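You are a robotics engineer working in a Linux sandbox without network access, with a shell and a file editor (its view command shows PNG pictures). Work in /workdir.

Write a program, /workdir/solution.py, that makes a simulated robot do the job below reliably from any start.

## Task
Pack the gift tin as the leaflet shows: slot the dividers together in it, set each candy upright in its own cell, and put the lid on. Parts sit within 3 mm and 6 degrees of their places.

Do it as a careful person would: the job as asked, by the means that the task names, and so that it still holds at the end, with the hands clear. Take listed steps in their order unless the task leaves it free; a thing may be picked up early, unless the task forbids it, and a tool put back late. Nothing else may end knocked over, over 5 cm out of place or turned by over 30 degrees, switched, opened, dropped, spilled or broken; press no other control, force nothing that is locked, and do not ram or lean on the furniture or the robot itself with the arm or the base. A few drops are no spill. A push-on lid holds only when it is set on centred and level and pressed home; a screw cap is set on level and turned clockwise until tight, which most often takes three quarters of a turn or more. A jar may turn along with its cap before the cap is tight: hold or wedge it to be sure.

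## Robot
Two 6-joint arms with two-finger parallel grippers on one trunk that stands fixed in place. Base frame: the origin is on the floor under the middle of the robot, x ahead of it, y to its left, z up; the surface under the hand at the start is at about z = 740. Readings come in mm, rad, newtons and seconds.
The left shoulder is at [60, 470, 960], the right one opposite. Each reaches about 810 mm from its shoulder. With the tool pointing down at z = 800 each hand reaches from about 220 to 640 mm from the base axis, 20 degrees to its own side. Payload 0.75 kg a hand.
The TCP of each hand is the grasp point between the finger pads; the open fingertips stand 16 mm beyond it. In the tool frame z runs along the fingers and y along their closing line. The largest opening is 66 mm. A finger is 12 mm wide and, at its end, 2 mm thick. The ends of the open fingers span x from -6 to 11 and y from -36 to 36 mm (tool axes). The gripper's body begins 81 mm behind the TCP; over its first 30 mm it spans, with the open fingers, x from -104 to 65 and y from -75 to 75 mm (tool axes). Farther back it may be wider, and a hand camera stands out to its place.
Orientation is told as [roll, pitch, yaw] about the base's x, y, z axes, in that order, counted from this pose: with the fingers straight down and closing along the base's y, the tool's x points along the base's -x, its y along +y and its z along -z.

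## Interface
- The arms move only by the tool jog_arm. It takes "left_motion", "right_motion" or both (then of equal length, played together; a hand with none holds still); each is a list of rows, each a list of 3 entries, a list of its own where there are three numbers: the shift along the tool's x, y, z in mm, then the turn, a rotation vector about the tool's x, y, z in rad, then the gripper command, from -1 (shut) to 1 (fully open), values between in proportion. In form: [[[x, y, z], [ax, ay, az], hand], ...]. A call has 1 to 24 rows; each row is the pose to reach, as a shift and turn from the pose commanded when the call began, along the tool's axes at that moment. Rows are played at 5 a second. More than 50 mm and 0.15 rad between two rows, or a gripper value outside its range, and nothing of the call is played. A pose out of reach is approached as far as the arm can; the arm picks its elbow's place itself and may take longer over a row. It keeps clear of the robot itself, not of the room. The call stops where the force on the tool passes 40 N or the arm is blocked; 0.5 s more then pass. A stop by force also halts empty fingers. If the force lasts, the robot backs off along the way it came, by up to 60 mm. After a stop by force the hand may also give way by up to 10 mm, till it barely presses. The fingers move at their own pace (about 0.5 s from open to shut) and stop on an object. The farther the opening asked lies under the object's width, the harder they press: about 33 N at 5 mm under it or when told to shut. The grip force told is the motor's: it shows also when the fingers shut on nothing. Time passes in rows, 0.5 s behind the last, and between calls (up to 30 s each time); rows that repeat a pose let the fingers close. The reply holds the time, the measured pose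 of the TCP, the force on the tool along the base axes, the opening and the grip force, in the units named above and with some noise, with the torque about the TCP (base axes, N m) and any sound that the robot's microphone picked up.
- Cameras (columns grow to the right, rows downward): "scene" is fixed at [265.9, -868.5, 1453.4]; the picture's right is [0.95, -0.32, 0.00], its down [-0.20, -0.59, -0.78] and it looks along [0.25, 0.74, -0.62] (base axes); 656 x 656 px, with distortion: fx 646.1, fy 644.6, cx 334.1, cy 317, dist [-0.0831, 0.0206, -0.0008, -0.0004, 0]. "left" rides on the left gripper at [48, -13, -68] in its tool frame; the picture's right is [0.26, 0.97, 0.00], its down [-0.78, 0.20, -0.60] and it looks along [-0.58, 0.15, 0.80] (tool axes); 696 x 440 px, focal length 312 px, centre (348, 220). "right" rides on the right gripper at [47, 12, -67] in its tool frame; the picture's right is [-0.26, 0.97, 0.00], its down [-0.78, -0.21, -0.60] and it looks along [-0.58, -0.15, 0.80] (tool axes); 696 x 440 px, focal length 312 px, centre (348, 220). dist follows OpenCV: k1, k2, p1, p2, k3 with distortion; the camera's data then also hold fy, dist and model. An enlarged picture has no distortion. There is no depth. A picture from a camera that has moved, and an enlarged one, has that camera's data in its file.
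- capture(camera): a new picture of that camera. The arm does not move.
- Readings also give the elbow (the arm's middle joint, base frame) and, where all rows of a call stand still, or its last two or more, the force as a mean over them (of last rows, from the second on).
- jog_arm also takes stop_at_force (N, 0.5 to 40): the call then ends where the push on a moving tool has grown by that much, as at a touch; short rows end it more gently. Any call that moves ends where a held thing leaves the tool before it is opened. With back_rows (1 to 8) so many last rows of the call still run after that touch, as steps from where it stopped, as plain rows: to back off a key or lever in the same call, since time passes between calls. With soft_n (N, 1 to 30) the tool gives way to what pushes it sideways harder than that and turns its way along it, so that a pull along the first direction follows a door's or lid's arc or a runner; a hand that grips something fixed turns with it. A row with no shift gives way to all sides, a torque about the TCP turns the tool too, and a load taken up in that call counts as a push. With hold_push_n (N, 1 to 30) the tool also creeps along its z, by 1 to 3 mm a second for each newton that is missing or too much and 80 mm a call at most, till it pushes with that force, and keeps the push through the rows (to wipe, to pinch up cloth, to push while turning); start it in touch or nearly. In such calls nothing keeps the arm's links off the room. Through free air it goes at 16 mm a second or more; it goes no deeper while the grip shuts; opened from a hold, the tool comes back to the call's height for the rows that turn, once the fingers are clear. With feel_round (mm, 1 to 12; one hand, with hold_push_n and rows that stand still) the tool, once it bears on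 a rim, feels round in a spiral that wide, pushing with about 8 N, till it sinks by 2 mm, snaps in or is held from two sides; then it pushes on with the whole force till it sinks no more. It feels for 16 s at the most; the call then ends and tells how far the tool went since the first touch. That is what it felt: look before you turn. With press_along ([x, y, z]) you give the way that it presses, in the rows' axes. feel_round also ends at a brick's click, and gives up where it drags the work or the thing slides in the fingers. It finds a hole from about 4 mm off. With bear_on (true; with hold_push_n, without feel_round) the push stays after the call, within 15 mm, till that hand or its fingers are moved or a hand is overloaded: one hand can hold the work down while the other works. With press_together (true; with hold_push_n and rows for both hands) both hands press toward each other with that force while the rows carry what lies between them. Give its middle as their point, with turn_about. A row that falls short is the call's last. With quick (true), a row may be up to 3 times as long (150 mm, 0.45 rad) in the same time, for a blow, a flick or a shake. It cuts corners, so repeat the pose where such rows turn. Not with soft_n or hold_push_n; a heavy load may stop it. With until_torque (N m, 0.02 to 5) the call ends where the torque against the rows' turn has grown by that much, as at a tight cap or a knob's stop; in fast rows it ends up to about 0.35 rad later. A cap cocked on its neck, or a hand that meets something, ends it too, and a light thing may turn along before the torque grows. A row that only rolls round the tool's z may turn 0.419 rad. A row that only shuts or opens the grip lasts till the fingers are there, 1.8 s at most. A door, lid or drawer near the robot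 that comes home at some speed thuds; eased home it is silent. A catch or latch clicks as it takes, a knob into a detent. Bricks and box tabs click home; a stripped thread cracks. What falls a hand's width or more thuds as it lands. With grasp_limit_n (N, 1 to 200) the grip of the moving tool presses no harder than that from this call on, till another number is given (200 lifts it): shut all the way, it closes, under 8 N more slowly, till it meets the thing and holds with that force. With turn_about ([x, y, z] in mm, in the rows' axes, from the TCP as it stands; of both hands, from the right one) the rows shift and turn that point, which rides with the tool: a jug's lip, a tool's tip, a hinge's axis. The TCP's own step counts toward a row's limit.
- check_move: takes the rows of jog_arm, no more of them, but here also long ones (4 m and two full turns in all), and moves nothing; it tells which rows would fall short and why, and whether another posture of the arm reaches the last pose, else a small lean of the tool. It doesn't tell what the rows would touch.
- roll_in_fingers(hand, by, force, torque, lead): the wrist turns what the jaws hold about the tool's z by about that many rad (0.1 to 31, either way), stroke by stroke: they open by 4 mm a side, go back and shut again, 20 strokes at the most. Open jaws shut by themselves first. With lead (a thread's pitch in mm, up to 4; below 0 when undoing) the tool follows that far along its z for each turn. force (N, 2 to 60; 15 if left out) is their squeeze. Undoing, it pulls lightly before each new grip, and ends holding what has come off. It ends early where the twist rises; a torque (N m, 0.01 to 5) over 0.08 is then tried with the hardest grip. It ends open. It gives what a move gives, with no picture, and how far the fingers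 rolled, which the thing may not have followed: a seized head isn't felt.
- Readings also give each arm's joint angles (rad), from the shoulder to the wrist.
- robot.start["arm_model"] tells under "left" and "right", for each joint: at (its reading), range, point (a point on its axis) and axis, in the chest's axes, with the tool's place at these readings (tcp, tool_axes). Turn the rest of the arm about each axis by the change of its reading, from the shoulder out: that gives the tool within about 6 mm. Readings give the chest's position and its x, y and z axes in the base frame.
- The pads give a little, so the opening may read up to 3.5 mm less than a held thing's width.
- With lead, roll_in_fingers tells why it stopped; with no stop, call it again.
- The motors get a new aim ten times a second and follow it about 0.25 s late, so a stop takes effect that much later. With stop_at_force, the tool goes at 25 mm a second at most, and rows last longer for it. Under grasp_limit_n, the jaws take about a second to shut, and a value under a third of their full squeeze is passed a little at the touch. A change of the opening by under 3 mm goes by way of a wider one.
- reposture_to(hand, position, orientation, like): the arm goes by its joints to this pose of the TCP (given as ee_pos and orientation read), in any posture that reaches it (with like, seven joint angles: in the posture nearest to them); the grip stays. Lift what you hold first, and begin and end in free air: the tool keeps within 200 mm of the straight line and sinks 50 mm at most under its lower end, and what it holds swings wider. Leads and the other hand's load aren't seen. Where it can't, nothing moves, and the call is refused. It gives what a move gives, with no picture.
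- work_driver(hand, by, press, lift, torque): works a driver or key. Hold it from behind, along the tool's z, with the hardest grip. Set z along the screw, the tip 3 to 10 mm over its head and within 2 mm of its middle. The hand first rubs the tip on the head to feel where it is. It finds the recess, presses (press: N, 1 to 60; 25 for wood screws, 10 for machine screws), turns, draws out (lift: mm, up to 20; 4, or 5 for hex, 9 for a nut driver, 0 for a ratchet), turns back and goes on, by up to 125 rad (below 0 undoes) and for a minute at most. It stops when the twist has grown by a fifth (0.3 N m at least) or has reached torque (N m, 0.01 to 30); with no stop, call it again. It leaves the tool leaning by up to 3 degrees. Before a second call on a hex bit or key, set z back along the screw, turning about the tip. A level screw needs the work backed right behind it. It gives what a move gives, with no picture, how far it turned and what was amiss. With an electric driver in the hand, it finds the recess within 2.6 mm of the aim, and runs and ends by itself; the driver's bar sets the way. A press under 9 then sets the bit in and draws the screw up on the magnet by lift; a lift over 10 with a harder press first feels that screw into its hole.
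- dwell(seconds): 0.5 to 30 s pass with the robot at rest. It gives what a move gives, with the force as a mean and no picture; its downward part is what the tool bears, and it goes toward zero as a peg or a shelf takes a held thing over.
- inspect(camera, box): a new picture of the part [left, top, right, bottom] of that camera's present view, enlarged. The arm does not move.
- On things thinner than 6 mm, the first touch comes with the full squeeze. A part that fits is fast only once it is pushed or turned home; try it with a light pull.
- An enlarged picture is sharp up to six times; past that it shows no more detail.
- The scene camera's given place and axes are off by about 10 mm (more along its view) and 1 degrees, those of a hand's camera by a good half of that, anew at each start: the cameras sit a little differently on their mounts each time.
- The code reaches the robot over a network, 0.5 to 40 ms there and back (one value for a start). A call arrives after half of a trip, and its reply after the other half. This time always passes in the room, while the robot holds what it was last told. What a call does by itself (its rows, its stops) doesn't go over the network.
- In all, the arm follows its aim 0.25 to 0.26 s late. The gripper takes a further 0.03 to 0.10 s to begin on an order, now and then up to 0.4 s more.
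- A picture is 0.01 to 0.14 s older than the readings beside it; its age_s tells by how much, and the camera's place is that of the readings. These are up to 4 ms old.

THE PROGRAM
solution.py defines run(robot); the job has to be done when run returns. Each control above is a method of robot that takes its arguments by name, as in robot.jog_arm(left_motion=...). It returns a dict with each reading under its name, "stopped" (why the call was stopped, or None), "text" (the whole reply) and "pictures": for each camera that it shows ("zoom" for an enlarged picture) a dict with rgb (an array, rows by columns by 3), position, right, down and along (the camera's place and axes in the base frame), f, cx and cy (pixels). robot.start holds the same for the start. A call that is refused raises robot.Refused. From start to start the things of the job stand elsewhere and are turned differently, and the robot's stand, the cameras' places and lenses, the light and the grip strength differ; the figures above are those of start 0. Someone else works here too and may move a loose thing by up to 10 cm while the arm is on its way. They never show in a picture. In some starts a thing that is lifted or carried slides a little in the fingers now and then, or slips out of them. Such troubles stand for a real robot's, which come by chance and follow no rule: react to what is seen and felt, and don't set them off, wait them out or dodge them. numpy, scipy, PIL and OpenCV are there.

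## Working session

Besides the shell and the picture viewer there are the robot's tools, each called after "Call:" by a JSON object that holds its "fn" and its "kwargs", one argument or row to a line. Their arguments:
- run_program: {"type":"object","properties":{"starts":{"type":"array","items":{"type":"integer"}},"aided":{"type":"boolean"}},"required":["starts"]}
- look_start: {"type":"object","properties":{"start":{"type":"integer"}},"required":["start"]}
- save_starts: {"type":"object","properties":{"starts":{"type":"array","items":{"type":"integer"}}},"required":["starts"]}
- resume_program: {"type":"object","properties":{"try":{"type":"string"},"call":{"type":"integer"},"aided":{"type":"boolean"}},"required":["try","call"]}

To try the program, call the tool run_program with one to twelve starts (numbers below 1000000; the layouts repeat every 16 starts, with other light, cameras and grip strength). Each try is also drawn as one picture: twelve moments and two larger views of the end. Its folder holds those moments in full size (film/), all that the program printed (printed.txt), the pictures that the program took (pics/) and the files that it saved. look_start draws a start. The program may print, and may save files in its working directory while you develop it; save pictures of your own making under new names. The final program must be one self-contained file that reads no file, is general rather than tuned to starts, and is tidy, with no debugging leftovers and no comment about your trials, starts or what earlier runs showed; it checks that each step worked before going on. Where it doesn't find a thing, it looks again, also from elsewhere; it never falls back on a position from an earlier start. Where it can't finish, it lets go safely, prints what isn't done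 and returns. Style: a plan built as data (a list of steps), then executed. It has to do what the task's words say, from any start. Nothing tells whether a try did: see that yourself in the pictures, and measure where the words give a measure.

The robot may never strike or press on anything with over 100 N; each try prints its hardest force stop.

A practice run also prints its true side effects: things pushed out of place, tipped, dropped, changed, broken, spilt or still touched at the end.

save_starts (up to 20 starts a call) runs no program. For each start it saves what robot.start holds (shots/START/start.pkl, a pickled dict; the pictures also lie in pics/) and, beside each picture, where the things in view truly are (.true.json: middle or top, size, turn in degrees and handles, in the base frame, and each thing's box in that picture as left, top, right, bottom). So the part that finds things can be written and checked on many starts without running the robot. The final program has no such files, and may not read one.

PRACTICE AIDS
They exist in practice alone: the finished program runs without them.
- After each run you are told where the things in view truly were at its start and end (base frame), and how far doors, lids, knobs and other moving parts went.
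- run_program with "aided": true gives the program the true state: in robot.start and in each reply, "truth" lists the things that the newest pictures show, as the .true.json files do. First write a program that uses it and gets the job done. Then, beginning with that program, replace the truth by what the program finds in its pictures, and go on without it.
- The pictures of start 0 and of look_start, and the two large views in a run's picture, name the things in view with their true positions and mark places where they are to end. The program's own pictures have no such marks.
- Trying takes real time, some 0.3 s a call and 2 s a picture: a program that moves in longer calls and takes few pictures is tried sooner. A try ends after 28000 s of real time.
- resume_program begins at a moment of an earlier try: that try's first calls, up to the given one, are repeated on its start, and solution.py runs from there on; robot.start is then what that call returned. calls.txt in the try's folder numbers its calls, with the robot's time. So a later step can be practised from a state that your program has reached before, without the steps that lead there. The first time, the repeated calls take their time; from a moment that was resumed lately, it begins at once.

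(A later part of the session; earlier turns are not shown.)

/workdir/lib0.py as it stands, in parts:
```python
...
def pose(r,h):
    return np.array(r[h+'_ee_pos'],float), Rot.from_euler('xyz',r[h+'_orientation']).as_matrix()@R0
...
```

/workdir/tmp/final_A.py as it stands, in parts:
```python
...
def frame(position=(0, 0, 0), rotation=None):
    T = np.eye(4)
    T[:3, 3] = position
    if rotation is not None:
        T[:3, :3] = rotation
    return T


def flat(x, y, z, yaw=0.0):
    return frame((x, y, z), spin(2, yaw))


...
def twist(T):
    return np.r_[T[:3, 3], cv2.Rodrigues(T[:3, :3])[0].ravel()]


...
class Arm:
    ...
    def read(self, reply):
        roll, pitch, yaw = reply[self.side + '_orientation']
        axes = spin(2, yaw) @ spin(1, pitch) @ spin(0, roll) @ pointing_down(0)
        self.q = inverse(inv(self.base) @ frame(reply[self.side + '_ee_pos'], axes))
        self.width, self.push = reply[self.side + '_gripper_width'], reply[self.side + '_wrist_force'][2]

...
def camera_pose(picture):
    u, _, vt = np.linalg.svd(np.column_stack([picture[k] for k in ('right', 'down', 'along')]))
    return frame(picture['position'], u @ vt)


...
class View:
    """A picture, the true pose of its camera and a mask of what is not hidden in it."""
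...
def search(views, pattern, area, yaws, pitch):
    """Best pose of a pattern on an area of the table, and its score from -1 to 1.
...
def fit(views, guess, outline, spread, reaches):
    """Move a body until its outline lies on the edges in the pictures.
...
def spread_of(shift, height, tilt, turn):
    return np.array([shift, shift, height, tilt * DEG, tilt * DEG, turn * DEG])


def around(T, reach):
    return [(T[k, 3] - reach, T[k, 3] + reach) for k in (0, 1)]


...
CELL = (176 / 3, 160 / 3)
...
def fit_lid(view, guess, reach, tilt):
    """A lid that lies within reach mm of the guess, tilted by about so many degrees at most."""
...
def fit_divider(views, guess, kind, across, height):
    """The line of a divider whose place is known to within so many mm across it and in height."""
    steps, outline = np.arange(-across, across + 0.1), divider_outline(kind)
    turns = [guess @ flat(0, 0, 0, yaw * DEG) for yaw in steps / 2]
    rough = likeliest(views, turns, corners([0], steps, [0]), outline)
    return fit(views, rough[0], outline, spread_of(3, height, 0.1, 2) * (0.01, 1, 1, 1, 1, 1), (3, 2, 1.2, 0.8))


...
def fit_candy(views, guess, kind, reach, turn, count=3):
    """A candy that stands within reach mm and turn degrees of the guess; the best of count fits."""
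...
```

View /workdir/tmp/v.png

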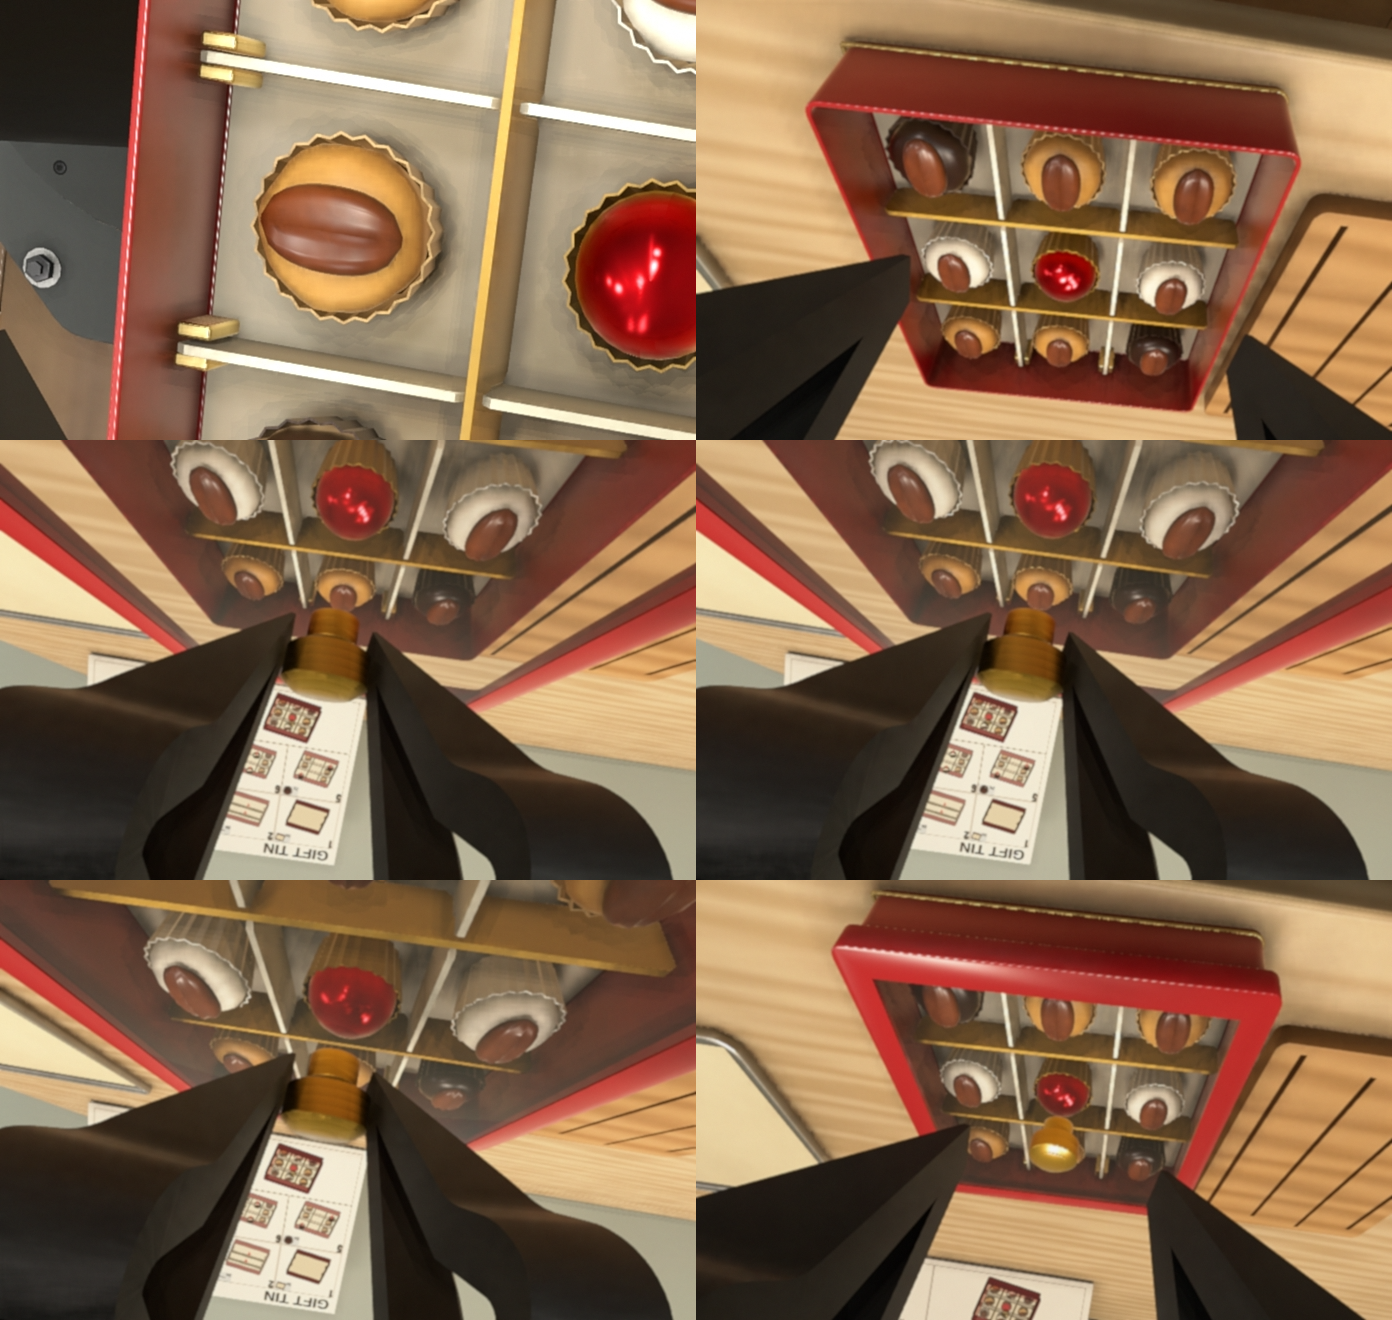

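```bash
cd /workdir && cat > tmp/ba.py <<'E'
import sys,glob,json; sys.path.insert(0,'/workdir')
import importlib.util, numpy as np
from PIL import Image
sp=importlib.util.spec_from_file_location('A','/workdir/tmp/final_A.py'); S=importlib.util.module_from_spec(sp); sys.modules['A']=S; sp.loader.exec_module(S)
np.set_printoptions(precision=1,suppress=True,linewidth=190); inv=np.linalg.inv
run,x,y,yaw=sys.argv[1],*map(float,sys.argv[2:5])
cells=[(s[1],s[2],s[3]) for s in S.CANDY_STEPS]
def load(n):
    f=f'/workdir/runs/{run}/pics/{n}.png'; pic=json.load(open(f[:-3]+'json')); pic['rgb']=np.array(Image.open(f).convert('RGB')); return S.View(pic,S.camera_pose(pic),None)
g=S.flat(x,y,740,yaw*S.DEG); t=None
for n in sys.argv[5:]:
    v=load(n); closed=n==sys.argv[-1]
    if not closed:
        r=S.search([v],S.TIN_PATTERN,S.around(g,50),np.arange(yaw-10,yaw+11,2)*S.DEG,3)[0]
        t=S.fit([v],r,S.tin_outline,S.spread_of(15,15,4,4),(24,16,10,6,4,2,1.5)); T=t.pose
    else:
        t=S.fit_lid(v,T@S.frame((0,0,S.LID_SEAT)),30,3); T2=t.pose@S.frame((0,0,-S.LID_SEAT)); print('lid vs tin',S.twist(inv(T)@T2)*(1,1,1,57,57,57)); T=T2
    out=[]
    for j in(.5,-.5):
        p=T@S.flat(0,j*S.CELL[1],S.TIN_FLOOR); c=S.fit_divider([v],p,'long divider',8,.3); out.append('L%4.1f'%(inv(p)@c.pose)[1,3])
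    for k,i,j in cells:
        p=T@S.flat(i*S.CELL[0],j*S.CELL[1],3); c=S.fit_candy([v],p,k,4.5,15); e=(inv(p)@c.pose)[:2,3]
        out.append('%4.1f,%4.1f'%tuple(e) if c.matched>25 and c.share>.5 else '    -    ')
    print(n,t.matched,' | '.join(out),flush=True)
E
python tmp/ba.py 040_start2001 347 -47 2 1045_zoom 1062_zoom 1115_zoom
```

```text
1045_zoom 158 L 2.1 | L 0.9 |  3.9, 4.1 |  2.1, 3.7 |  6.6,-1.8 |  4.9,-1.4 |     -     | -0.3, 0.7 |  8.0, 2.8 |  3.6, 1.7 |  4.7, 2.5
1062_zoom 234 L-0.3 | L-0.4 |  0.5,-0.9 |  0.4,-0.1 |     -     |  1.5,-1.9 |  1.8, 0.8 |  0.1, 0.0 |  1.5, 0.6 |  0.4, 0.4 |  1.7, 0.7
lid vs tin [ 0.4  5.2 -0.2  0.1 -0.1 -0.1]
1115_zoom 215 L-0.3 | L-0.6 | -0.2,-2.3 | -0.4,-1.8 |     -     |  0.7,-4.4 |  0.2,-1.3 | -0.9,-2.0 |  0.3,-1.5 | -0.7,-1.8 |  0.1,-1.3
```

```bash
cd /workdir && cat > tmp/ba2.py <<'E'
exec(open('tmp/ba.py').read().split('g=S.flat')[0])
g=S.flat(x,y,740,yaw*S.DEG)
v=load('1062_zoom'); r=S.search([v],S.TIN_PATTERN,S.around(g,50),np.arange(yaw-10,yaw+11,2)*S.DEG,3)[0]
T=S.fit([v],r,S.tin_outline,S.spread_of(15,15,4,4),(24,16,10,6,4,2,1.5)).pose; print(T[:3,3])
for n in ['1062_zoom','1080_left','1081_left','1107_left','1115_zoom']:
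    v=load(n); out=[]
    for j in(.5,-.5):
        p=T@S.flat(0,j*S.CELL[1],S.TIN_FLOOR); c=S.fit_divider([v],p,'long divider',8,1); out.append('L%4.1f(%d)'%((inv(p)@c.pose)[1,3],c.matched))
    for k,i,j in cells[2:4]+cells[6:]:
        p=T@S.flat(i*S.CELL[0],j*S.CELL[1],3); c=S.fit_candy([v],p,k,9,15); e=(inv(p)@c.pose)[:3,3]
        out.append('%4.1f,%4.1f,%4.1f'%tuple(e) if c.matched>25 and c.share>.5 else '       -      ')
    print(n,(inv(T)@v.pose)[:3,3],' | '.join(out),flush=True)
E
python tmp/ba2.py 040_start2001 347 -47 2; sed -n 1,140p src/p4_parts.py
```

```text
[349.6 -51.4 736.3]
1062_zoom [-187.    21.1  195.3] L-0.3(75) | L-0.4(69) |        -       |  1.5,-1.9, 0.0 |  1.5, 0.6, 0.0 |  0.4, 0.4,-0.0 |  1.7, 0.7, 0.0
1080_left [-91.1   7.1 125.1] L-2.8(48) | L-6.1(42) | 11.4,-5.6, 0.0 |        -       |  7.2,-0.7, 0.0 |  7.3,-6.3, 0.0 |  7.0,-2.9, 0.0
1081_left [-91.2   6.7 125.8] L-2.9(48) | L-6.0(41) | 10.7,-5.6, 0.0 | 11.9,-9.0, 0.0 |  6.8,-0.9,-0.0 |  6.8,-6.1, 0.0 |  6.6,-3.0, 0.0
1107_left [-88.    7.   92.3] L-0.9(49) | L-5.7(41) |        -       |        -       | 10.8, 1.8, 0.0 | 11.0,-6.9, 0.0 | 10.0,-1.0, 0.0
1115_zoom [-204.6   32.8  197.7] L 4.9(70) | L 4.7(68) |        -       |  0.7, 0.7,-0.0 |  0.6, 3.7,-0.0 | -0.8, 3.5, 0.0 |  0.2, 4.0,-0.0
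# ------------------------------------------------------------------------- shapes of the parts

# Each part's frame lies in the middle of its underside, with x along its length.
TIN, TIN_HEIGHT, TIN_WALL, TIN_FLOOR = (91.0, 83.0), 42.0, 3.0, 3.0
LID, LID_HEIGHT, LID_WINDOW, LID_SEAT = (94.6, 86.6), 13.2, (81.8, 73.8), 31.0
KNOB_RADIUS, KNOB_NECK, KNOB_TOP = 13.0, 7.9, 38.0
CELL = (176 / 3, 160 / 3)
DIVIDER_LENGTH, DIVIDER_HEIGHT, DIVIDER_CHAMFER = {'long divider': 174.0, 'short divider': 158.0}, 20.0, 2.5
RACK, RACK_HEIGHT, RACK_FLOOR = (95.0, 75.0), 14.0, 6.0
RACK_SLOTS = [('long divider', -60), ('short divider', -20), ('long divider', 20), ('short divider', 60)]
TRAY, TRAY_HEIGHT, TRAY_FLOOR = 117.5, 9.0, 4.0
CANDIES = {'praline': 4, 'chocolate': 2, 'divinity': 2, 'truffle': 1}
CANDY_RADIUS, CANDY_HEIGHT, CUP_HEIGHT, CUP_MOUTH, CUP_FOOT = 17.5, 29.5, 18.0, 16.0, 13.7
RESTING_TILTS = (81, 100, 142)      # of a toppled candy, in degrees: on its cup, its rim, its top
DOME = ((15.5, 19.5, 0.3), (14.8, 21, 0.6), (13.5, 22.5, 1), (12, 23.8, 1.5), (4, 29, 4), (1, 29.5, 20))
PECAN, TRUFFLE = ((12.7, 7.8, 4.1), 1.84), ((15.3, 15.3, 14.2), 2)     # half axes, roundness
TIN_TOP = np.vstack([corners(*[(-side, 0, side) for side in TIN], [TIN_HEIGHT]),
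                     corners(*[(-side, 0, side) for side in CELL], [CANDY_HEIGHT])])
WORK_AREA, CANDY_AREA = ((230, 800), (-600, 500)), ((210, 800), (-650, 430))


def is_red(rgb):
    return ramp(redness(rgb), 0.04, 0.16)


def is_pale(rgb):
    return ramp(yellowness(rgb), 0.12, 0.0)


def is_golden(rgb):
    return ramp(yellowness(rgb), 0.0, 0.25)


def divider_pattern(kind, y=0):
    sign, half = 1 if kind == 'short divider' else -1, DIVIDER_LENGTH[kind] / 2 - 2
    along, beyond = np.linspace(-half, half, 170), np.r_[-half - 12:-half - 3, half + 4:half + 13]
    z = TABLE + RACK_FLOOR + DIVIDER_HEIGHT
    return [(z, is_golden, corners(along, (y - 0.6, y + 0.6), [0])[:, :2], sign),
            (z, is_golden, corners(along, (y - 4, y + 4), [0])[:, :2], -0.9 * sign),
            (z, is_golden, corners(beyond, [y], [0])[:, :2], -0.1 * sign)]


TIN_PATTERN = [(TABLE + 8, is_red, ring(89.5, 81.5), 1), (TABLE + 37, is_red, ring(89.5, 81.5), 1),
               (TABLE + 23, is_pale, np.vstack([ring(15, 15), ring(35, 30)]), 0.7)]
LID_PATTERN = [(TABLE + LID_HEIGHT, is_red, ring(88, 80), 1),
               (TABLE + LID_HEIGHT, is_red, np.vstack([ring(72, 64), ring(112, 104)]), -1)]
TRAY_PATTERN = [(TABLE + 7, is_pale, ring(113, 113), 1), (TABLE + 7, is_pale, ring(126, 126), -1)]
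LEAFLET_PATTERN = [(TABLE, is_pale, corners((6, 14), np.arange(-200, 201, 4), [0])[:, :2], 1),
                   (TABLE, is_pale, corners((-6, -14), np.arange(-200, 201, 4), [0])[:, :2], -1)]
SEARCHES = {'lid': (LID_PATTERN, WORK_AREA, np.arange(0, 180, 4) * DEG, 4),
            'tray': (TRAY_PATTERN, WORK_AREA, np.arange(0, 90, 3) * DEG, 4),
            'leaflet': (LEAFLET_PATTERN, ((600, 850), (-400, 300)), np.arange(-20, 21, 2) * DEG, 4)}
FOOTING = {'leaflet': frame(rotation=spin(1, 27 * DEG)) @ frame((50, 0, 0))}     # it leans back


def tin_outline(view, pose, inside=None):
    """Edges of the red walls, at the rim and on the white floor; inside masks the tin's contents."""
    eye, segments = (inv(pose) @ view.pose)[:3, 3], []
    for axis, sign, edge in walls():
        outer, length = TIN[axis], TIN[1 - axis] - 10
        from_outside = math.atan2(sign * eye[axis] - outer + 1, eye[2] - TIN_HEIGHT) / DEG
        segments += [edge(outer, TIN_HEIGHT, length, 1)] * (from_outside < 15)
        segments += [edge(outer - 1.9, TIN_HEIGHT, length, -1)] * (from_outside > -22)
        segments += [edge(outer - 2.9, TIN_FLOOR + 0.7, length, -1)] * (from_outside < -8)
    marks = strokes(segments)
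    on_rim = marks[0, :, 2] > TIN_HEIGHT / 2
    at_rim = marks[0] + (eye - marks[0]) * (TIN_HEIGHT - marks[0, :, 2:]) / (eye[2] - marks[0, :, 2:])
    in_sight = (abs(at_rim[:, :2]) < np.subtract(TIN, 4)).all(1)
    if inside:
        in_sight &= inside.shows(inside.pixels(apply(pose, marks[0]))[None])[0]
    return marks[:, on_rim | in_sight], redness, 0.04


def fit_fingers(view, tool, width):
    """Where the tool is in its own camera's picture, from the edges of the dark fingers."""
    edges = [((6.1, 3.0, TIP - 2.3), (11.5, 14.2, TIP - 28.6), (1, 0.3, 0)),
             ((3.7, 0.05, TIP), (-2.6, 0, TIP - 0.2), (0, -1, 0.3)),
             ((-5.3, 0.3, TIP - 3.4), (-23.5, 5.4, TIP - 53.6), (-1, -1, 0))]
    shift = np.array([[0, width / 2, 0], [0, width / 2, 0], [0, 0, 0]])
    marks = strokes([(edge + shift) * (1, sign, 1) for edge in edges for sign in (1, -1)], 1.5)
    view = view.unmasked()

    def outline(*_):
        return marks, darkness, 0.4

    guesses = likeliest([view], [tool], corners(*[np.arange(-20, 21, 2.0)] * 3), outline, 3)
    return best(fit([view], guess, outline, spread_of(6, 6, 1, 1), (3, 2, 1, 0.6)) for guess in guesses)


def lid_outline(view, pose):
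    """Edges of the red frame, round the outside and along the window, and the foot of the knob."""
    eye, segments = (inv(pose) @ view.pose)[:3, 3], []
    for axis, sign, edge in walls():
        near = sign * eye[axis] > LID[axis]
        segments += [edge(LID[axis], 0 if near else LID_HEIGHT - 0.2, LID[1 - axis] - 12, 1),
                     edge(LID_WINDOW[axis], LID_HEIGHT, LID_WINDOW[1 - axis] - 7, -1)]
    facing = spokes(range(-60, 61, 10), math.atan2(eye[1], eye[0]))
    foot = [KNOB_NECK * facing + (0, 0, LID_HEIGHT - 0.3), np.cross((0, 0, 1), facing), facing]
    return np.concatenate([strokes(segments), foot], 1), vividness, 0.1


def fit_lid(view, guess, reach, tilt):
    """A lid that lies within reach mm of the guess, tilted by about so many degrees at most."""
    steps = np.arange(-reach, reach + 0.1, 2)
    turns = [guess @ flat(0, 0, 0, yaw * DEG) for yaw in np.arange(-15, 15.1, 1.5)]
    rough = likeliest([view], turns, corners(steps, steps, [0]), lid_outline)
    return best(fit([view], pose, lid_outline, spread_of(4, 3 + tilt, tilt, 2), (10, 6, 4, 2, 1))
                for pose in (guess, *rough))


def divider_outline(kind, tips=False):
    """The top edge of a divider, which is brighter and whiter or more golden than all round it.

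    With tips, only its last stretch at either end, and the lack of it just beyond.
    """
    half, sign = DIVIDER_LENGTH[kind] / 2, 1 if kind == 'short divider' else -1
    top, tip = DIVIDER_HEIGHT, DIVIDER_HEIGHT - DIVIDER_CHAMFER
    sides = [((8 - half, y, top), (half - 8, y, top), (0, y, 0)) for y in (1, -1)]
    ends = [((x * half, -0.3, tip), (x * half, 0.3, tip), (x, 0, 0)) for x in (1, -1)]
    marks = np.concatenate([strokes(sides), strokes(ends, 0.1)], 1)
    if tips:
        marks = strokes([((x * (half + 0.5 * way), y, tip), (x * (half + 12 * way), y, tip), (0, -way * y, 0))
                         for x, y, way in corners(*[(1, -1)] * 3)], 1)

    def feature(rgb):
        return np.log(rgb[..., 1] + 20) + 3 * sign * (yellowness(rgb) - np.minimum(redness(rgb), 0.05))

    return lambda *_: (marks, feature, 0.08)


def fit_divider(views, guess, kind, across, height):
    """The line of a divider whose place is known to within so many mm across it and in height."""
    steps, outline = np.arange(-across, across + 0.1), divider_outline(kind)
    turns = [guess @ flat(0, 0, 0, yaw * DEG) for yaw in steps / 2]
    rough = likeliest(views, turns, corners([0], steps, [0]), outline)
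    return fit(views, rough[0], outline, spread_of(3, height, 0.1, 2) * (0.01, 1, 1, 1, 1, 1), (3, 2, 1.2, 0.8))


def fit_loose_divider(view, guess, kind):
    """A divider in the rack: first its line, then both ends, whatever its apparent length."""
```

```bash
cd /workdir && cat > tmp/lidseq.py <<'E'
import glob,re,sys,pickle,numpy as np
np.set_printoptions(precision=1,suppress=True,linewidth=200)
for pat in sys.argv[1:]:
  for d in sorted(glob.glob('/workdir/runs/'+pat)):
    L=open(d+'/notes.txt').read().split('\n'); seen=[l for l in L if 'lid seen' in l]; put=[l for l in L if 'put lid' in l]; tr=[l for l in L if 'lid trimmed' in l]
    if not seen or not put: continue
    N=lambda l:int(l[1:l.index(']')])
    log=pickle.load(open(d+'/log.pkl','rb')); a,b=N(seen[-1]),N(put[-1]); off=0
    if len(log)<b: off=N(L[0])
    print(d.split('/')[-1]); p0=None
    for n in range(a,b+5):
        name,k,r=log[n-off]
        if name!='jog_arm' and n!=a: continue
        side=[s for s in('left','right') if s+'_motion' in log[b-off][1]][0]
        p=np.array(r[side+'_ee_pos']); p0=p if p0 is None else p0
        T={t['name']:t for t in r.get('truth') or []}; g=lambda w:[np.array(t['centre']) for n_,t in T.items() if w in n_][:1]
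        print('  ',n,'put' if n==b else '   ',p-p0,np.array(r[side+'_wrist_force']),round(r[side+'_gripper_width']),g('gift tin'),g('window'),g('truffle'),r.get('sound') or '')
E
python tmp/lidseq.py '039_start10[2-7]' | sed 's/array//g'
```

```text
039_start102Traceback (most recent call last):
  File "/workdir/tmp/lidseq.py", line 15, in <module>
    p=np.array(r[side+'_ee_pos']); p0=p if p0 is None else p0
               ~^^^^^^^^^^^^^^^^
KeyError: 'right_ee_pos'
```

```bash
cd /workdir && sed -i "s/if name!='jog_arm' and n!=a: continue/if name!='jog_arm': continue/; s/for n in range(a,b+5)/for n in range(a-1,b+4)/" tmp/lidseq.py && python tmp/lidseq.py '039_start10[2-7]' | sed 's/array//g'
```

```text
039_start102
   1000     [0. 0. 0.] [1.7 0.6 6.9] 25 [([360.,  -8., 761.])] [([360.,  -9., 790.])] [([360.,  -8., 758.])] 
   1002     [ 0.1  0.2 -0.2] [-0.3 -1.6 11.8] 25 [([360.,  -8., 761.])] [([360.,  -9., 790.])] [([360.,  -8., 758.])] 
   1003     [ 0.2  0.3 -0.2] [-1.3 -2.2 12.3] 25 [([360.,  -8., 761.])] [([360.,  -9., 790.])] [([360.,  -8., 758.])] 
   1004     [ 0.3  0.5 -0.2] [-0.3 -2.7 11.4] 25 [([360.,  -8., 761.])] [([361.,  -8., 790.])] [([360.,  -8., 758.])] 
   1005     [ 1.   1.3 -0.5] [-0.3 -1.7 14.8] 25 [([360.,  -8., 761.])] [([361.,  -8., 790.])] [([360.,  -8., 758.])] 
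   1006 put [ 1.1  1.4 -0.5] [-0.9 -1.7 19. ] 25 [([360.,  -8., 761.])] [([361.,  -8., 790.])] [([360.,  -8., 758.])] 
   1007     [-0.4 -0.7 -0.1] [-0.2  1.3  0.9] 25 [([360.,  -9., 761.])] [([360., -10., 790.])] [([360.,  -8., 758.])] 
   1008     [-1.3 -1.7 -0.9] [1.7 2.9 1.1] 42 [([360.,  -9., 761.])] [([360., -10., 790.])] [([360.,  -9., 758.])] 
   1009     [-2.4 -3.1 44.7] [-0.8 -1.1 -3.8] 42 [([360.,  -9., 761.])] [([360., -10., 790.])] [([360.,  -9., 758.])] 
039_start103
   1136     [0. 0. 0.] [ 0.4 -0.8  8.4] 25 [([348.,  53., 761.])] [([347.,  53., 790.])] [([347.,  52., 758.])] 
   1138     [ 0.  -0.1  0. ] [-0.7  2.   9.9] 25 [([348.,  53., 761.])] [([347.,  53., 790.])] [([347.,  52., 758.])] 
   1139     [ 0.1 -0.1  0. ] [-1.9  1.1 10.8] 25 [([348.,  53., 761.])] [([348.,  53., 790.])] [([347.,  52., 758.])] 
   1140     [ 0.2 -0.2  0. ] [-2.4  3.1 13.4] 25 [([348.,  53., 761.])] [([348.,  52., 790.])] [([347.,  52., 758.])] 
   1141     [ 0.2 -0.3  0. ] [-3.6  4.1 14.8] 25 [([348.,  53., 761.])] [([348.,  52., 790.])] [([347.,  52., 758.])] 
   1142 put [ 0.6 -0.6 -0.1] [-3.2  3.9 18.3] 25 [([348.,  53., 761.])] [([348.,  52., 790.])] [([347.,  52., 758.])] 
   1143     [-0.7  0.9  0.1] [ 0.6 -0.5  1.3] 25 [([348.,  53., 761.])] [([347.,  54., 790.])] [([346.,  52., 758.])] 
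   1144     [-1.1  1.4  0.1] [ 0.2 -1.4  0.4] 42 [([347.,  53., 761.])] [([347.,  54., 790.])] [([346.,  53., 758.])] 
   1145     [-1.1  3.5 46.9] [ 0.   0.  -3.4] 42 [([347.,  53., 761.])] [([347.,  54., 790.])] [([346.,  53., 758.])] 
039_start104
   985     [0. 0. 0.] [-0.1  0.6 11.3] 25 [([356.,  -7., 761.])] [([356.,  -8., 790.])] [([355.,  -7., 758.])] 
   987     [0.1 0.2 0. ] [ 0.4  1.1 14.5] 25 [([356.,  -7., 761.])] [([356.,  -8., 790.])] [([355.,  -7., 758.])] 
   988 put [ 0.2  0.3 -0.1] [-0.8 -0.7 15.1] 25 [([356.,  -7., 761.])] [([356.,  -8., 790.])] [([356.,  -7., 758.])] 
   989     [-0.6 -1.3  0.1] [2.9 4.1 0.5] 25 [([356.,  -9., 761.])] [([355.,  -9., 790.])] [([355.,  -8., 758.])] 
   990     [-0.7 -1.2  0.1] [-0.8 -0.8  0.3] 42 [([356.,  -9., 761.])] [([355.,  -9., 790.])] [([355.,  -8., 758.])] 
   991     [-2.2 -2.4 45.1] [-0.8 -0.5 -2.2] 42 [([356.,  -9., 761.])] [([355.,  -9., 790.])] [([355.,  -8., 758.])] 
039_start105
   994     [0. 0. 0.] [-0.2  1.4 10.4] 25 [([357.,   4., 761.])] [([357.,   3., 790.])] [([357.,   4., 758.])] 
   996     [ 0.1 -0.1 -0.1] [ 0.5  3.1 12.5] 25 [([357.,   4., 761.])] [([357.,   3., 790.])] [([357.,   4., 758.])] 
   997 put [ 0.2 -0.2 -0.2] [ 1.1  1.1 16.8] 25 [([357.,   3., 761.])] [([357.,   3., 790.])] [([357.,   4., 758.])] 
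   998     [-1.9  1.3  0.3] [-0.9  2.5  0.8] 25 [([356.,   4., 761.])] [([355.,   4., 790.])] [([356.,   5., 758.])] 
   999     [-4.5  1.3  0.3] [-2.7  5.7 -0.3] 42 [([356.,   4., 761.])] [([355.,   4., 790.])] [([356.,   5., 758.])] 
   1000     [-4.7  0.6 49.2] [-0.4  1.2 -2. ] 42 [([356.,   4., 761.])] [([355.,   4., 790.])] [([356.,   5., 758.])] 
039_start106
   930     [0. 0. 0.] [-0.7  0.1 10.6] 25 [([363.,  -7., 761.])] [([362.,  -6., 790.])] [([363.,  -7., 758.])] 
   932     [ 0.1 -0.1  0. ] [-0.9  0.8  9.3] 25 [([363.,  -7., 761.])] [([362.,  -6., 790.])] [([363.,  -7., 758.])] 
   933     [ 0.1 -0.2 -0.1] [-1.4  2.7 12.7] 25 [([363.,  -7., 761.])] [([362.,  -6., 790.])] [([363.,  -7., 758.])] 
   934 put [ 0.3 -0.4 -0.1] [ 0.5 -0.9 16.3] 25 [([363.,  -7., 761.])] [([362.,  -6., 790.])] [([363.,  -8., 758.])] 
   935     [-0.8  1.2  0.2] [ 2.9 -5.4  1.3] 25 [([362.,  -6., 761.])] [([361.,  -5., 790.])] [([362.,  -6., 758.])] 
   936     [-2.2  2.4 -1. ] [ 1.7 -2.7 -0.7] 42 [([362.,  -6., 761.])] [([361.,  -5., 790.])] [([362.,  -6., 758.])] 
   937     [-1.9  2.9 46.8] [ 0.   0.  -3.8] 42 [([362.,  -6., 761.])] [([361.,  -5., 790.])] [([362.,  -6., 758.])] 
039_start107
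   1129     [0. 0. 0.] [ 0.6 -0.4  7.2] 25 [([342.,  51., 761.])] [([341.,  50., 790.])] [([342.,  51., 758.])] 
   1131     [ 0.  -0.1 -0.1] [-0.2  1.6  8.1] 25 [([342.,  51., 761.])] [([341.,  50., 790.])] [([342.,  51., 758.])] 
   1132     [ 0.1 -0.1 -0.1] [ 0.4 -0.6 12.6] 25 [([342.,  51., 761.])] [([341.,  50., 790.])] [([342.,  51., 758.])] 
   1133     [ 0.2 -0.2 -0.1] [-0.2  0.7 14.5] 25 [([342.,  51., 761.])] [([341.,  50., 790.])] [([342.,  51., 758.])] 
   1134     [ 0.2 -0.3 -0.1] [-0.5  2.6 14.8] 25 [([342.,  51., 761.])] [([341.,  50., 790.])] [([342.,  51., 758.])] 
   1135 put [ 0.4 -0.5 -0.2] [-0.9  2.6 18.4] 25 [([342.,  51., 761.])] [([342.,  50., 790.])] [([342.,  51., 758.])] 
   1136     [-1.4  1.   0.1] [ 1.5 -0.8 -0.8] 25 [([341.,  51., 761.])] [([340.,  52., 790.])] [([341.,  51., 758.])] 
   1137     [-1.9  1.6 -0.2] [ 2.6 -2.9  0.2] 42 [([341.,  51., 761.])] [([340.,  52., 790.])] [([340.,  52., 758.])] 
   1138     [-2.9  1.6 47.1] [-0.3  0.3 -3. ] 42 [([341.,  51., 761.])] [([340.,  52., 790.])] [([340.,  52., 758.])] 
```

```bash
cd /workdir && grep -n "HANDLING = " -A12 src/p6z_planner.py src/p6_world.py | head -30; cat > tmp/rel.py <<'E'
import numpy as np
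np.set_printoptions(precision=1,suppress=True,linewidth=200)
def show(w,r):
    T={t['name']:t for t in r.get('truth') or []}
    tin=[np.array(t['centre']) for n,t in T.items() if 'gift tin' in n][:1]; lid=[np.array(t['centre']) for n,t in T.items() if 'window' in n][:1]
    c=np.array([t['centre'] for n,t in T.items() if abs(t['centre'][2]-758)<3 and np.hypot(t['centre'][0]-347,t['centre'][1]+47)<100])
    print(w,np.array(r['left_ee_pos']),np.array(r['left_wrist_force']),round(r['left_gripper_width']),*tin,*lid,len(c),c.mean(0) if len(c) else '')
def run(robot):
    show('start',robot.start)
    Z=[0,0,0]
    show('still',robot.jog_arm(left_motion=[[Z,Z,-1]]*2))
    if MODE==0: rows=[[[0,0,-16],Z,-1]]*2
    else: rows=[[[0,0,-k],Z,-1] for k in range(1,17)]
    show('unload',robot.jog_arm(left_motion=rows))
    show('open',robot.jog_arm(left_motion=[[Z,Z,2*42/66-1]]*2))
    show('rise',robot.jog_arm(left_motion=[[[0,0,-z],Z,2*42/66-1] for z in (3,6,15,25,35,45,50,50)]))
    show('up',robot.jog_arm(left_motion=[[[0,0,-z],Z,2*42/66-1] for z in (30,60,90)]))
E
(cat tmp/rel.py; echo MODE=0) > solution.py
```

```text
src/p6_world.py:39:HANDLING = {
src/p6_world.py-40-    'tin': Handling(WALL_SITES, 12, range(-20, 31, 10), TIN_WALL, 30, 24, 200, 36),
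src/p6_world.py-41-    'lid': Handling(all_round(KNOB_TOP - 7), 9, range(0, 36, 5), 25, 46, 42, 200, 30),
src/p6_world.py-42-    **{kind: Handling(EDGE_SITES, 5, range(-20, 21, 5), 2, 16, 12, 200, 24) for kind in DIVIDER_LENGTH},
src/p6_world.py-43-    **{kind: Handling(all_round(17.5), 4.5, (-20, -15, -10, 0, 10, 15, 20, 30, 40, 45, 50, 55), 32.8, 48, 37, 20, 30)
src/p6_world.py-44-       for kind in CANDIES},
src/p6_world.py-45-}
src/p6_world.py-46-
src/p6_world.py-47-
src/p6_world.py-48-def bars(inner, outer, height):
src/p6_world.py-49-    """The corners of the four sides of a rectangular frame."""
src/p6_world.py-50-    return [np.vstack([edge(offset[axis], z, outer[1 - axis], 0)[:2] for z in (0, height) for offset in (inner, outer)])
src/p6_world.py-51-            for axis, _, edge in walls()]
```

Call:
{"fn": "resume_program", "kwargs": {
  "try": "040_start2001",
  "call": 1048,
  "aided": true
}}

```text
start 2001: the program ran to its end; ended at 1437 s after 5 calls; force stops 0; side effects: none; picture: runs/041_start2001/film.png
truly, at the start (base frame, mm): gift tin middle [548.0, -97.0, 761.0], turned 2.0 degrees; short divider middle [389.0, 190.0, 756.0], turned 1.0 degrees; long divider middle [389.0, 150.0, 756.0], turned 1.0 degrees; short divider middle [390.0, 110.0, 756.0], turned 1.0 degrees; long divider middle [390.0, 70.0, 756.0], turned 1.0 degrees; pecan praline middle [410.0, -527.0, 755.0], turned -57.0 degrees; divinity candy middle [651.0, -259.0, 755.0], turned -4.0 degrees; pecan chocolate middle [305.0, -311.0, 755.0], turned 38.0 degrees; pecan praline middle [300.0, -238.0, 755.0], turned 129.0 degrees; foil truffle middle [587.0, -224.0, 755.0], turned 85.0 degrees; pecan praline middle [344.0, -40.0, 755.0], turned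 148.0 degrees; pecan chocolate middle [517.0, -324.0, 759.0], turned -121.0 degrees; divinity candy middle [435.0, -317.0, 759.0], turned 166.0 degrees; pecan praline middle [529.0, -447.0, 759.0], turned -48.0 degrees; window lid middle [664.0, 194.0, 759.0], turned 143.0 degrees; divider block middle [390.0, 130.0, 747.0], turned -89.0 degrees
truly, at the end (base frame, mm): gift tin middle [330.0, -39.0, 761.0], turned 0.0 degrees; short divider middle [359.0, -38.0, 753.0], turned 90.0 degrees; long divider middle [330.0, -12.0, 753.0], turned 0.0 degrees; short divider middle [301.0, -38.0, 753.0], turned 90.0 degrees; long divider middle [330.0, -65.0, 753.0], turned 0.0 degrees; pecan praline middle [390.0, -94.0, 758.0], turned -180.0 degrees; window lid middle [329.0, -38.0, 790.0], turned 180.0 degrees; divider block middle [390.0, 131.0, 747.0], turned -89.0 degrees; candy tray middle [475.0, -370.0, 744.0], turned -90.0 degrees
start [343.9 -46.4 801.8] [-0.8  2.3 15.5] 25 [348. -51. 761.] [347. -52. 790.] 4 [348.8 -78.2 758. ]
still [343.9 -46.4 801.8] [-0.8  2.7 15.4] 25 [348. -52. 761.] [347. -52. 790.] 4 [348.8 -78.2 758. ]
unload [338.8 -43.7 801.6] [ 7.  -8.5  6.7] 25 [343. -49. 761.] [342. -50. 790.] 4 [344.2 -75.8 758. ]
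open [334.6 -44.4 801.1] [ 4.  -8.8  5.6] 41 [341. -45. 761.] [340. -44. 790.] 4 [342.8 -72.2 758. ]
rise [301.8 -34.6 820.5] [ 1.7 -6.7 -3.1] 42 [330. -39. 761.] [329. -38. 790.] 4 [330.8 -66.2 758. ]
up [255.  -31.8 898.2] [ 1.4 -5.8 -1.5] 42 [330. -39. 761.] [329. -38. 790.] 4 [330.8 -66.2 758. ]
```

```bash
cd /workdir && python - <<'E'
s=open('tmp/rel.py').read()
open('solution.py','w').write(s.split('def run')[0]+'''def run(robot):
    show('start',robot.start); print(robot.start['left_orientation'],robot.start['left_joint angles'])
    for t in robot.start['truth']: print(t['name'][:12],t['centre'],t['yaw'],end=';')
''')
E
```

```text
(no output)
```

Call:
{"fn": "resume_program", "kwargs": {
  "try": "040_start2001",
  "call": 1049,
  "aided": true
}}

```text
start 2001: the program ran to its end; ended at 1432 s after 0 calls; force stops 0; side effects: gt lid is still touched; picture: runs/042_start2001/film.png
truly, at the start (base frame, mm): gift tin middle [548.0, -97.0, 761.0], turned 2.0 degrees; short divider middle [389.0, 190.0, 756.0], turned 1.0 degrees; long divider middle [389.0, 150.0, 756.0], turned 1.0 degrees; short divider middle [390.0, 110.0, 756.0], turned 1.0 degrees; long divider middle [390.0, 70.0, 756.0], turned 1.0 degrees; pecan praline middle [410.0, -527.0, 755.0], turned -57.0 degrees; divinity candy middle [651.0, -259.0, 755.0], turned -4.0 degrees; pecan chocolate middle [305.0, -311.0, 755.0], turned 38.0 degrees; pecan praline middle [300.0, -238.0, 755.0], turned 129.0 degrees; foil truffle middle [587.0, -224.0, 755.0], turned 85.0 degrees; pecan praline middle [344.0, -40.0, 755.0], turned 148.0 degrees; pecan chocolate middle [517.0, -324.0, 759.0], turned -121.0 degrees; divinity candy middle [435.0, -317.0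, 759.0], turned 166.0 degrees; pecan praline middle [529.0, -447.0, 759.0], turned -48.0 degrees; window lid middle [664.0, 194.0, 759.0], turned 143.0 degrees; divider block middle [390.0, 130.0, 747.0], turned -89.0 degrees
truly, at the end (base frame, mm): gift tin middle [347.0, -51.0, 761.0], turned 2.0 degrees; short divider middle [376.0, -51.0, 753.0], turned 92.0 degrees; long divider middle [346.0, -25.0, 753.0], turned 2.0 degrees; short divider middle [318.0, -53.0, 753.0], turned 93.0 degrees; long divider middle [348.0, -78.0, 753.0], turned 2.0 degrees; pecan praline middle [287.0, -1.0, 758.0], turned -174.0 degrees; divinity candy middle [346.0, 2.0, 758.0], turned 2.0 degrees; pecan chocolate middle [404.0, 5.0, 758.0], turned 3.0 degrees; pecan praline middle [289.0, -54.0, 758.0], turned -178.0 degrees; foil truffle middle [348.0, -50.0, 758.0], turned -128.0 degrees; pecan praline middle [409.0, -104.0, 758.0], turned -178.0 degrees; pecan chocolate middle [291.0, -107.0, 758.0], turned -178.0 degrees; divinity candy middle [349.0, -104.0, 758.0], turned 2.0 degrees; pecan praline middle [406.0, -51.0, 758.0], turned 0.0 degrees; window lid middle [347.0, -52.0, 790.0], turned -178.0 degrees; divider block middle [390.0, 131.0, 747.0], turned -89.0 degrees
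start [343.3 -46.1 802. ] [ 4.3 -4.1  5.2] 25 [347. -51. 761.] [347. -52. 790.] 4 [348.5 -78.  758. ]
[-0.061, -0.59, -0.059] [1.236, 0.85, 0.0, 1.229, -0.688, 0.878, 1.557]
gift tin [347.0, -51.0, 761.0] 2.0;short divide [376.0, -51.0, 753.0] 92.0;long divider [346.0, -25.0, 753.0] 2.0;short divide [318.0, -53.0, 753.0] 93.0;long divider [348.0, -78.0, 753.0] 2.0;pecan pralin [287.0, -1.0, 758.0] -174.0;divinity can [346.0, 2.0, 758.0] 2.0;pecan chocol [404.0, 5.0, 758.0] 3.0;pecan pralin [289.0, -54.0, 758.0] -178.0;foil truffle [348.0, -50.0, 758.0] -128.0;pecan pralin [409.0, -104.0, 758.0] -178.0;pecan chocol [291.0, -107.0, 758.0] -178.0;divinity can [349.0, -104.0, 758.0] 2.0;pecan pralin [406.0, -51.0, 758.0] 0.0;window lid [347.0, -52.0, 790.0] -178.0;divider bloc [390.0, 131.0, 747.0] -89.0;
```

Call:
{"fn": "resume_program", "kwargs": {
  "try": "040_start2001",
  "call": 1050,
  "aided": true
}}

```text
start 2001: the program ran to its end; ended at 1433 s after 0 calls; force stops 0; side effects: gt lid is still touched; picture: runs/043_start2001/film.png
truly, at the start (base frame, mm): gift tin middle [548.0, -97.0, 761.0], turned 2.0 degrees; short divider middle [389.0, 190.0, 756.0], turned 1.0 degrees; long divider middle [389.0, 150.0, 756.0], turned 1.0 degrees; short divider middle [390.0, 110.0, 756.0], turned 1.0 degrees; long divider middle [390.0, 70.0, 756.0], turned 1.0 degrees; pecan praline middle [410.0, -527.0, 755.0], turned -57.0 degrees; divinity candy middle [651.0, -259.0, 755.0], turned -4.0 degrees; pecan chocolate middle [305.0, -311.0, 755.0], turned 38.0 degrees; pecan praline middle [300.0, -238.0, 755.0], turned 129.0 degrees; foil truffle middle [587.0, -224.0, 755.0], turned 85.0 degrees; pecan praline middle [344.0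, -40.0, 755.0], turned 148.0 degrees; pecan chocolate middle [517.0, -324.0, 759.0], turned -121.0 degrees; divinity candy middle [435.0, -317.0, 759.0], turned 166.0 degrees; pecan praline middle [529.0, -447.0, 759.0], turned -48.0 degrees; window lid middle [664.0, 194.0, 759.0], turned 143.0 degrees; divider block middle [390.0, 130.0, 747.0], turned -89.0 degrees
truly, at the end (base frame, mm): gift tin middle [347.0, -48.0, 761.0], turned 2.0 degrees; short divider middle [376.0, -46.0, 753.0], turned 92.0 degrees; long divider middle [345.0, -21.0, 753.0], turned 2.0 degrees; short divider middle [317.0, -48.0, 753.0], turned 93.0 degrees; long divider middle [348.0, -74.0, 753.0], turned 2.0 degrees; pecan praline middle [287.0, 1.0, 758.0], turned -174.0 degrees; divinity candy middle [346.0, 5.0, 758.0], turned 2.0 degrees; pecan chocolate middle [404.0, 7.0, 758.0], turned 3.0 degrees; pecan praline middle [289.0, -51.0, 758.0], turned -178.0 degrees; foil truffle middle [347.0, -48.0, 758.0], turned -128.0 degrees; pecan praline middle [408.0, -102.0, 758.0], turned -178.0 degrees; pecan chocolate middle [290.0, -105.0, 758.0], turned -178.0 degrees; divinity candy middle [349.0, -102.0, 758.0], turned 2.0 degrees; pecan praline middle [406.0, -48.0, 758.0], turned 0.0 degrees; window lid middle [346.0, -47.0, 790.0], turned -178.0 degrees; divider block middle [390.0, 131.0, 747.0], turned -89.0 degrees
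start [341.1 -46.5 801.6] [ 3.2 -6.2  3.9] 42 [347. -48. 761.] [346. -47. 790.] 4 [348.  -75.8 758. ]
[-0.058, -0.586, -0.066] [1.239, 0.848, 0.0, 1.23, -0.682, 0.878, 1.553]
gift tin [347.0, -48.0, 761.0] 2.0;short divide [376.0, -46.0, 753.0] 92.0;long divider [345.0, -21.0, 753.0] 2.0;short divide [317.0, -48.0, 753.0] 93.0;long divider [348.0, -74.0, 753.0] 2.0;pecan pralin [287.0, 1.0, 758.0] -174.0;divinity can [346.0, 5.0, 758.0] 2.0;pecan chocol [404.0, 7.0, 758.0] 3.0;pecan pralin [289.0, -51.0, 758.0] -178.0;foil truffle [347.0, -48.0, 758.0] -128.0;pecan pralin [408.0, -102.0, 758.0] -178.0;pecan chocol [290.0, -105.0, 758.0] -178.0;divinity can [349.0, -102.0, 758.0] 2.0;pecan pralin [406.0, -48.0, 758.0] 0.0;window lid [346.0, -47.0, 790.0] -178.0;divider bloc [390.0, 131.0, 747.0] -89.0;
```

Call:
{"fn": "resume_program", "kwargs": {
  "try": "040_start2001",
  "call": 1051,
  "aided": true
}}

```text
start 2001: the program ran to its end; ended at 1435 s after 0 calls; force stops 0; side effects: none; picture: runs/044_start2001/film.png
truly, at the start (base frame, mm): gift tin middle [548.0, -97.0, 761.0], turned 2.0 degrees; short divider middle [389.0, 190.0, 756.0], turned 1.0 degrees; long divider middle [389.0, 150.0, 756.0], turned 1.0 degrees; short divider middle [390.0, 110.0, 756.0], turned 1.0 degrees; long divider middle [390.0, 70.0, 756.0], turned 1.0 degrees; pecan praline middle [410.0, -527.0, 755.0], turned -57.0 degrees; divinity candy middle [651.0, -259.0, 755.0], turned -4.0 degrees; pecan chocolate middle [305.0, -311.0, 755.0], turned 38.0 degrees; pecan praline middle [300.0, -238.0, 755.0], turned 129.0 degrees; foil truffle middle [587.0, -224.0, 755.0], turned 85.0 degrees; pecan praline middle [344.0, -40.0, 755.0],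 turned 148.0 degrees; pecan chocolate middle [517.0, -324.0, 759.0], turned -121.0 degrees; divinity candy middle [435.0, -317.0, 759.0], turned 166.0 degrees; pecan praline middle [529.0, -447.0, 759.0], turned -48.0 degrees; window lid middle [664.0, 194.0, 759.0], turned 143.0 degrees; divider block middle [390.0, 130.0, 747.0], turned -89.0 degrees
truly, at the end (base frame, mm): gift tin middle [347.0, -47.0, 761.0], turned 2.0 degrees; short divider middle [376.0, -46.0, 753.0], turned 92.0 degrees; long divider middle [345.0, -21.0, 753.0], turned 2.0 degrees; short divider middle [317.0, -48.0, 753.0], turned 93.0 degrees; long divider middle [348.0, -74.0, 753.0], turned 2.0 degrees; pecan praline middle [287.0, 1.0, 758.0], turned -174.0 degrees; divinity candy middle [346.0, 5.0, 758.0], turned 2.0 degrees; pecan chocolate middle [404.0, 7.0, 758.0], turned 3.0 degrees; pecan praline middle [289.0, -51.0, 758.0], turned -178.0 degrees; foil truffle middle [347.0, -48.0, 758.0], turned -128.0 degrees; pecan praline middle [408.0, -101.0, 758.0], turned -178.0 degrees; pecan chocolate middle [290.0, -104.0, 758.0], turned -178.0 degrees; divinity candy middle [349.0, -101.0, 758.0], turned 2.0 degrees; pecan praline middle [406.0, -48.0, 758.0], turned 0.0 degrees; window lid middle [346.0, -47.0, 790.0], turned -178.0 degrees; divider block middle [390.0, 131.0, 747.0], turned -89.0 degrees
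start [339.4 -45.7 847.9] [-0.1 -0.4 -3.3] 42 [347. -47. 761.] [346. -47. 790.] 4 [348.  -75.2 758. ]
[-0.051, -0.583, -0.073] [1.239, 0.768, 0.0, 1.216, -0.634, 0.958, 1.47]
gift tin [347.0, -47.0, 761.0] 2.0;short divide [376.0, -46.0, 753.0] 92.0;long divider [345.0, -21.0, 753.0] 2.0;short divide [317.0, -48.0, 753.0] 93.0;long divider [348.0, -74.0, 753.0] 2.0;pecan pralin [287.0, 1.0, 758.0] -174.0;divinity can [346.0, 5.0, 758.0] 2.0;pecan chocol [404.0, 7.0, 758.0] 3.0;pecan pralin [289.0, -51.0, 758.0] -178.0;foil truffle [347.0, -48.0, 758.0] -128.0;pecan pralin [408.0, -101.0, 758.0] -178.0;pecan chocol [290.0, -104.0, 758.0] -178.0;divinity can [349.0, -101.0, 758.0] 2.0;pecan pralin [406.0, -48.0, 758.0] 0.0;window lid [346.0, -47.0, 790.0] -178.0;divider bloc [390.0, 131.0, 747.0] -89.0;
```

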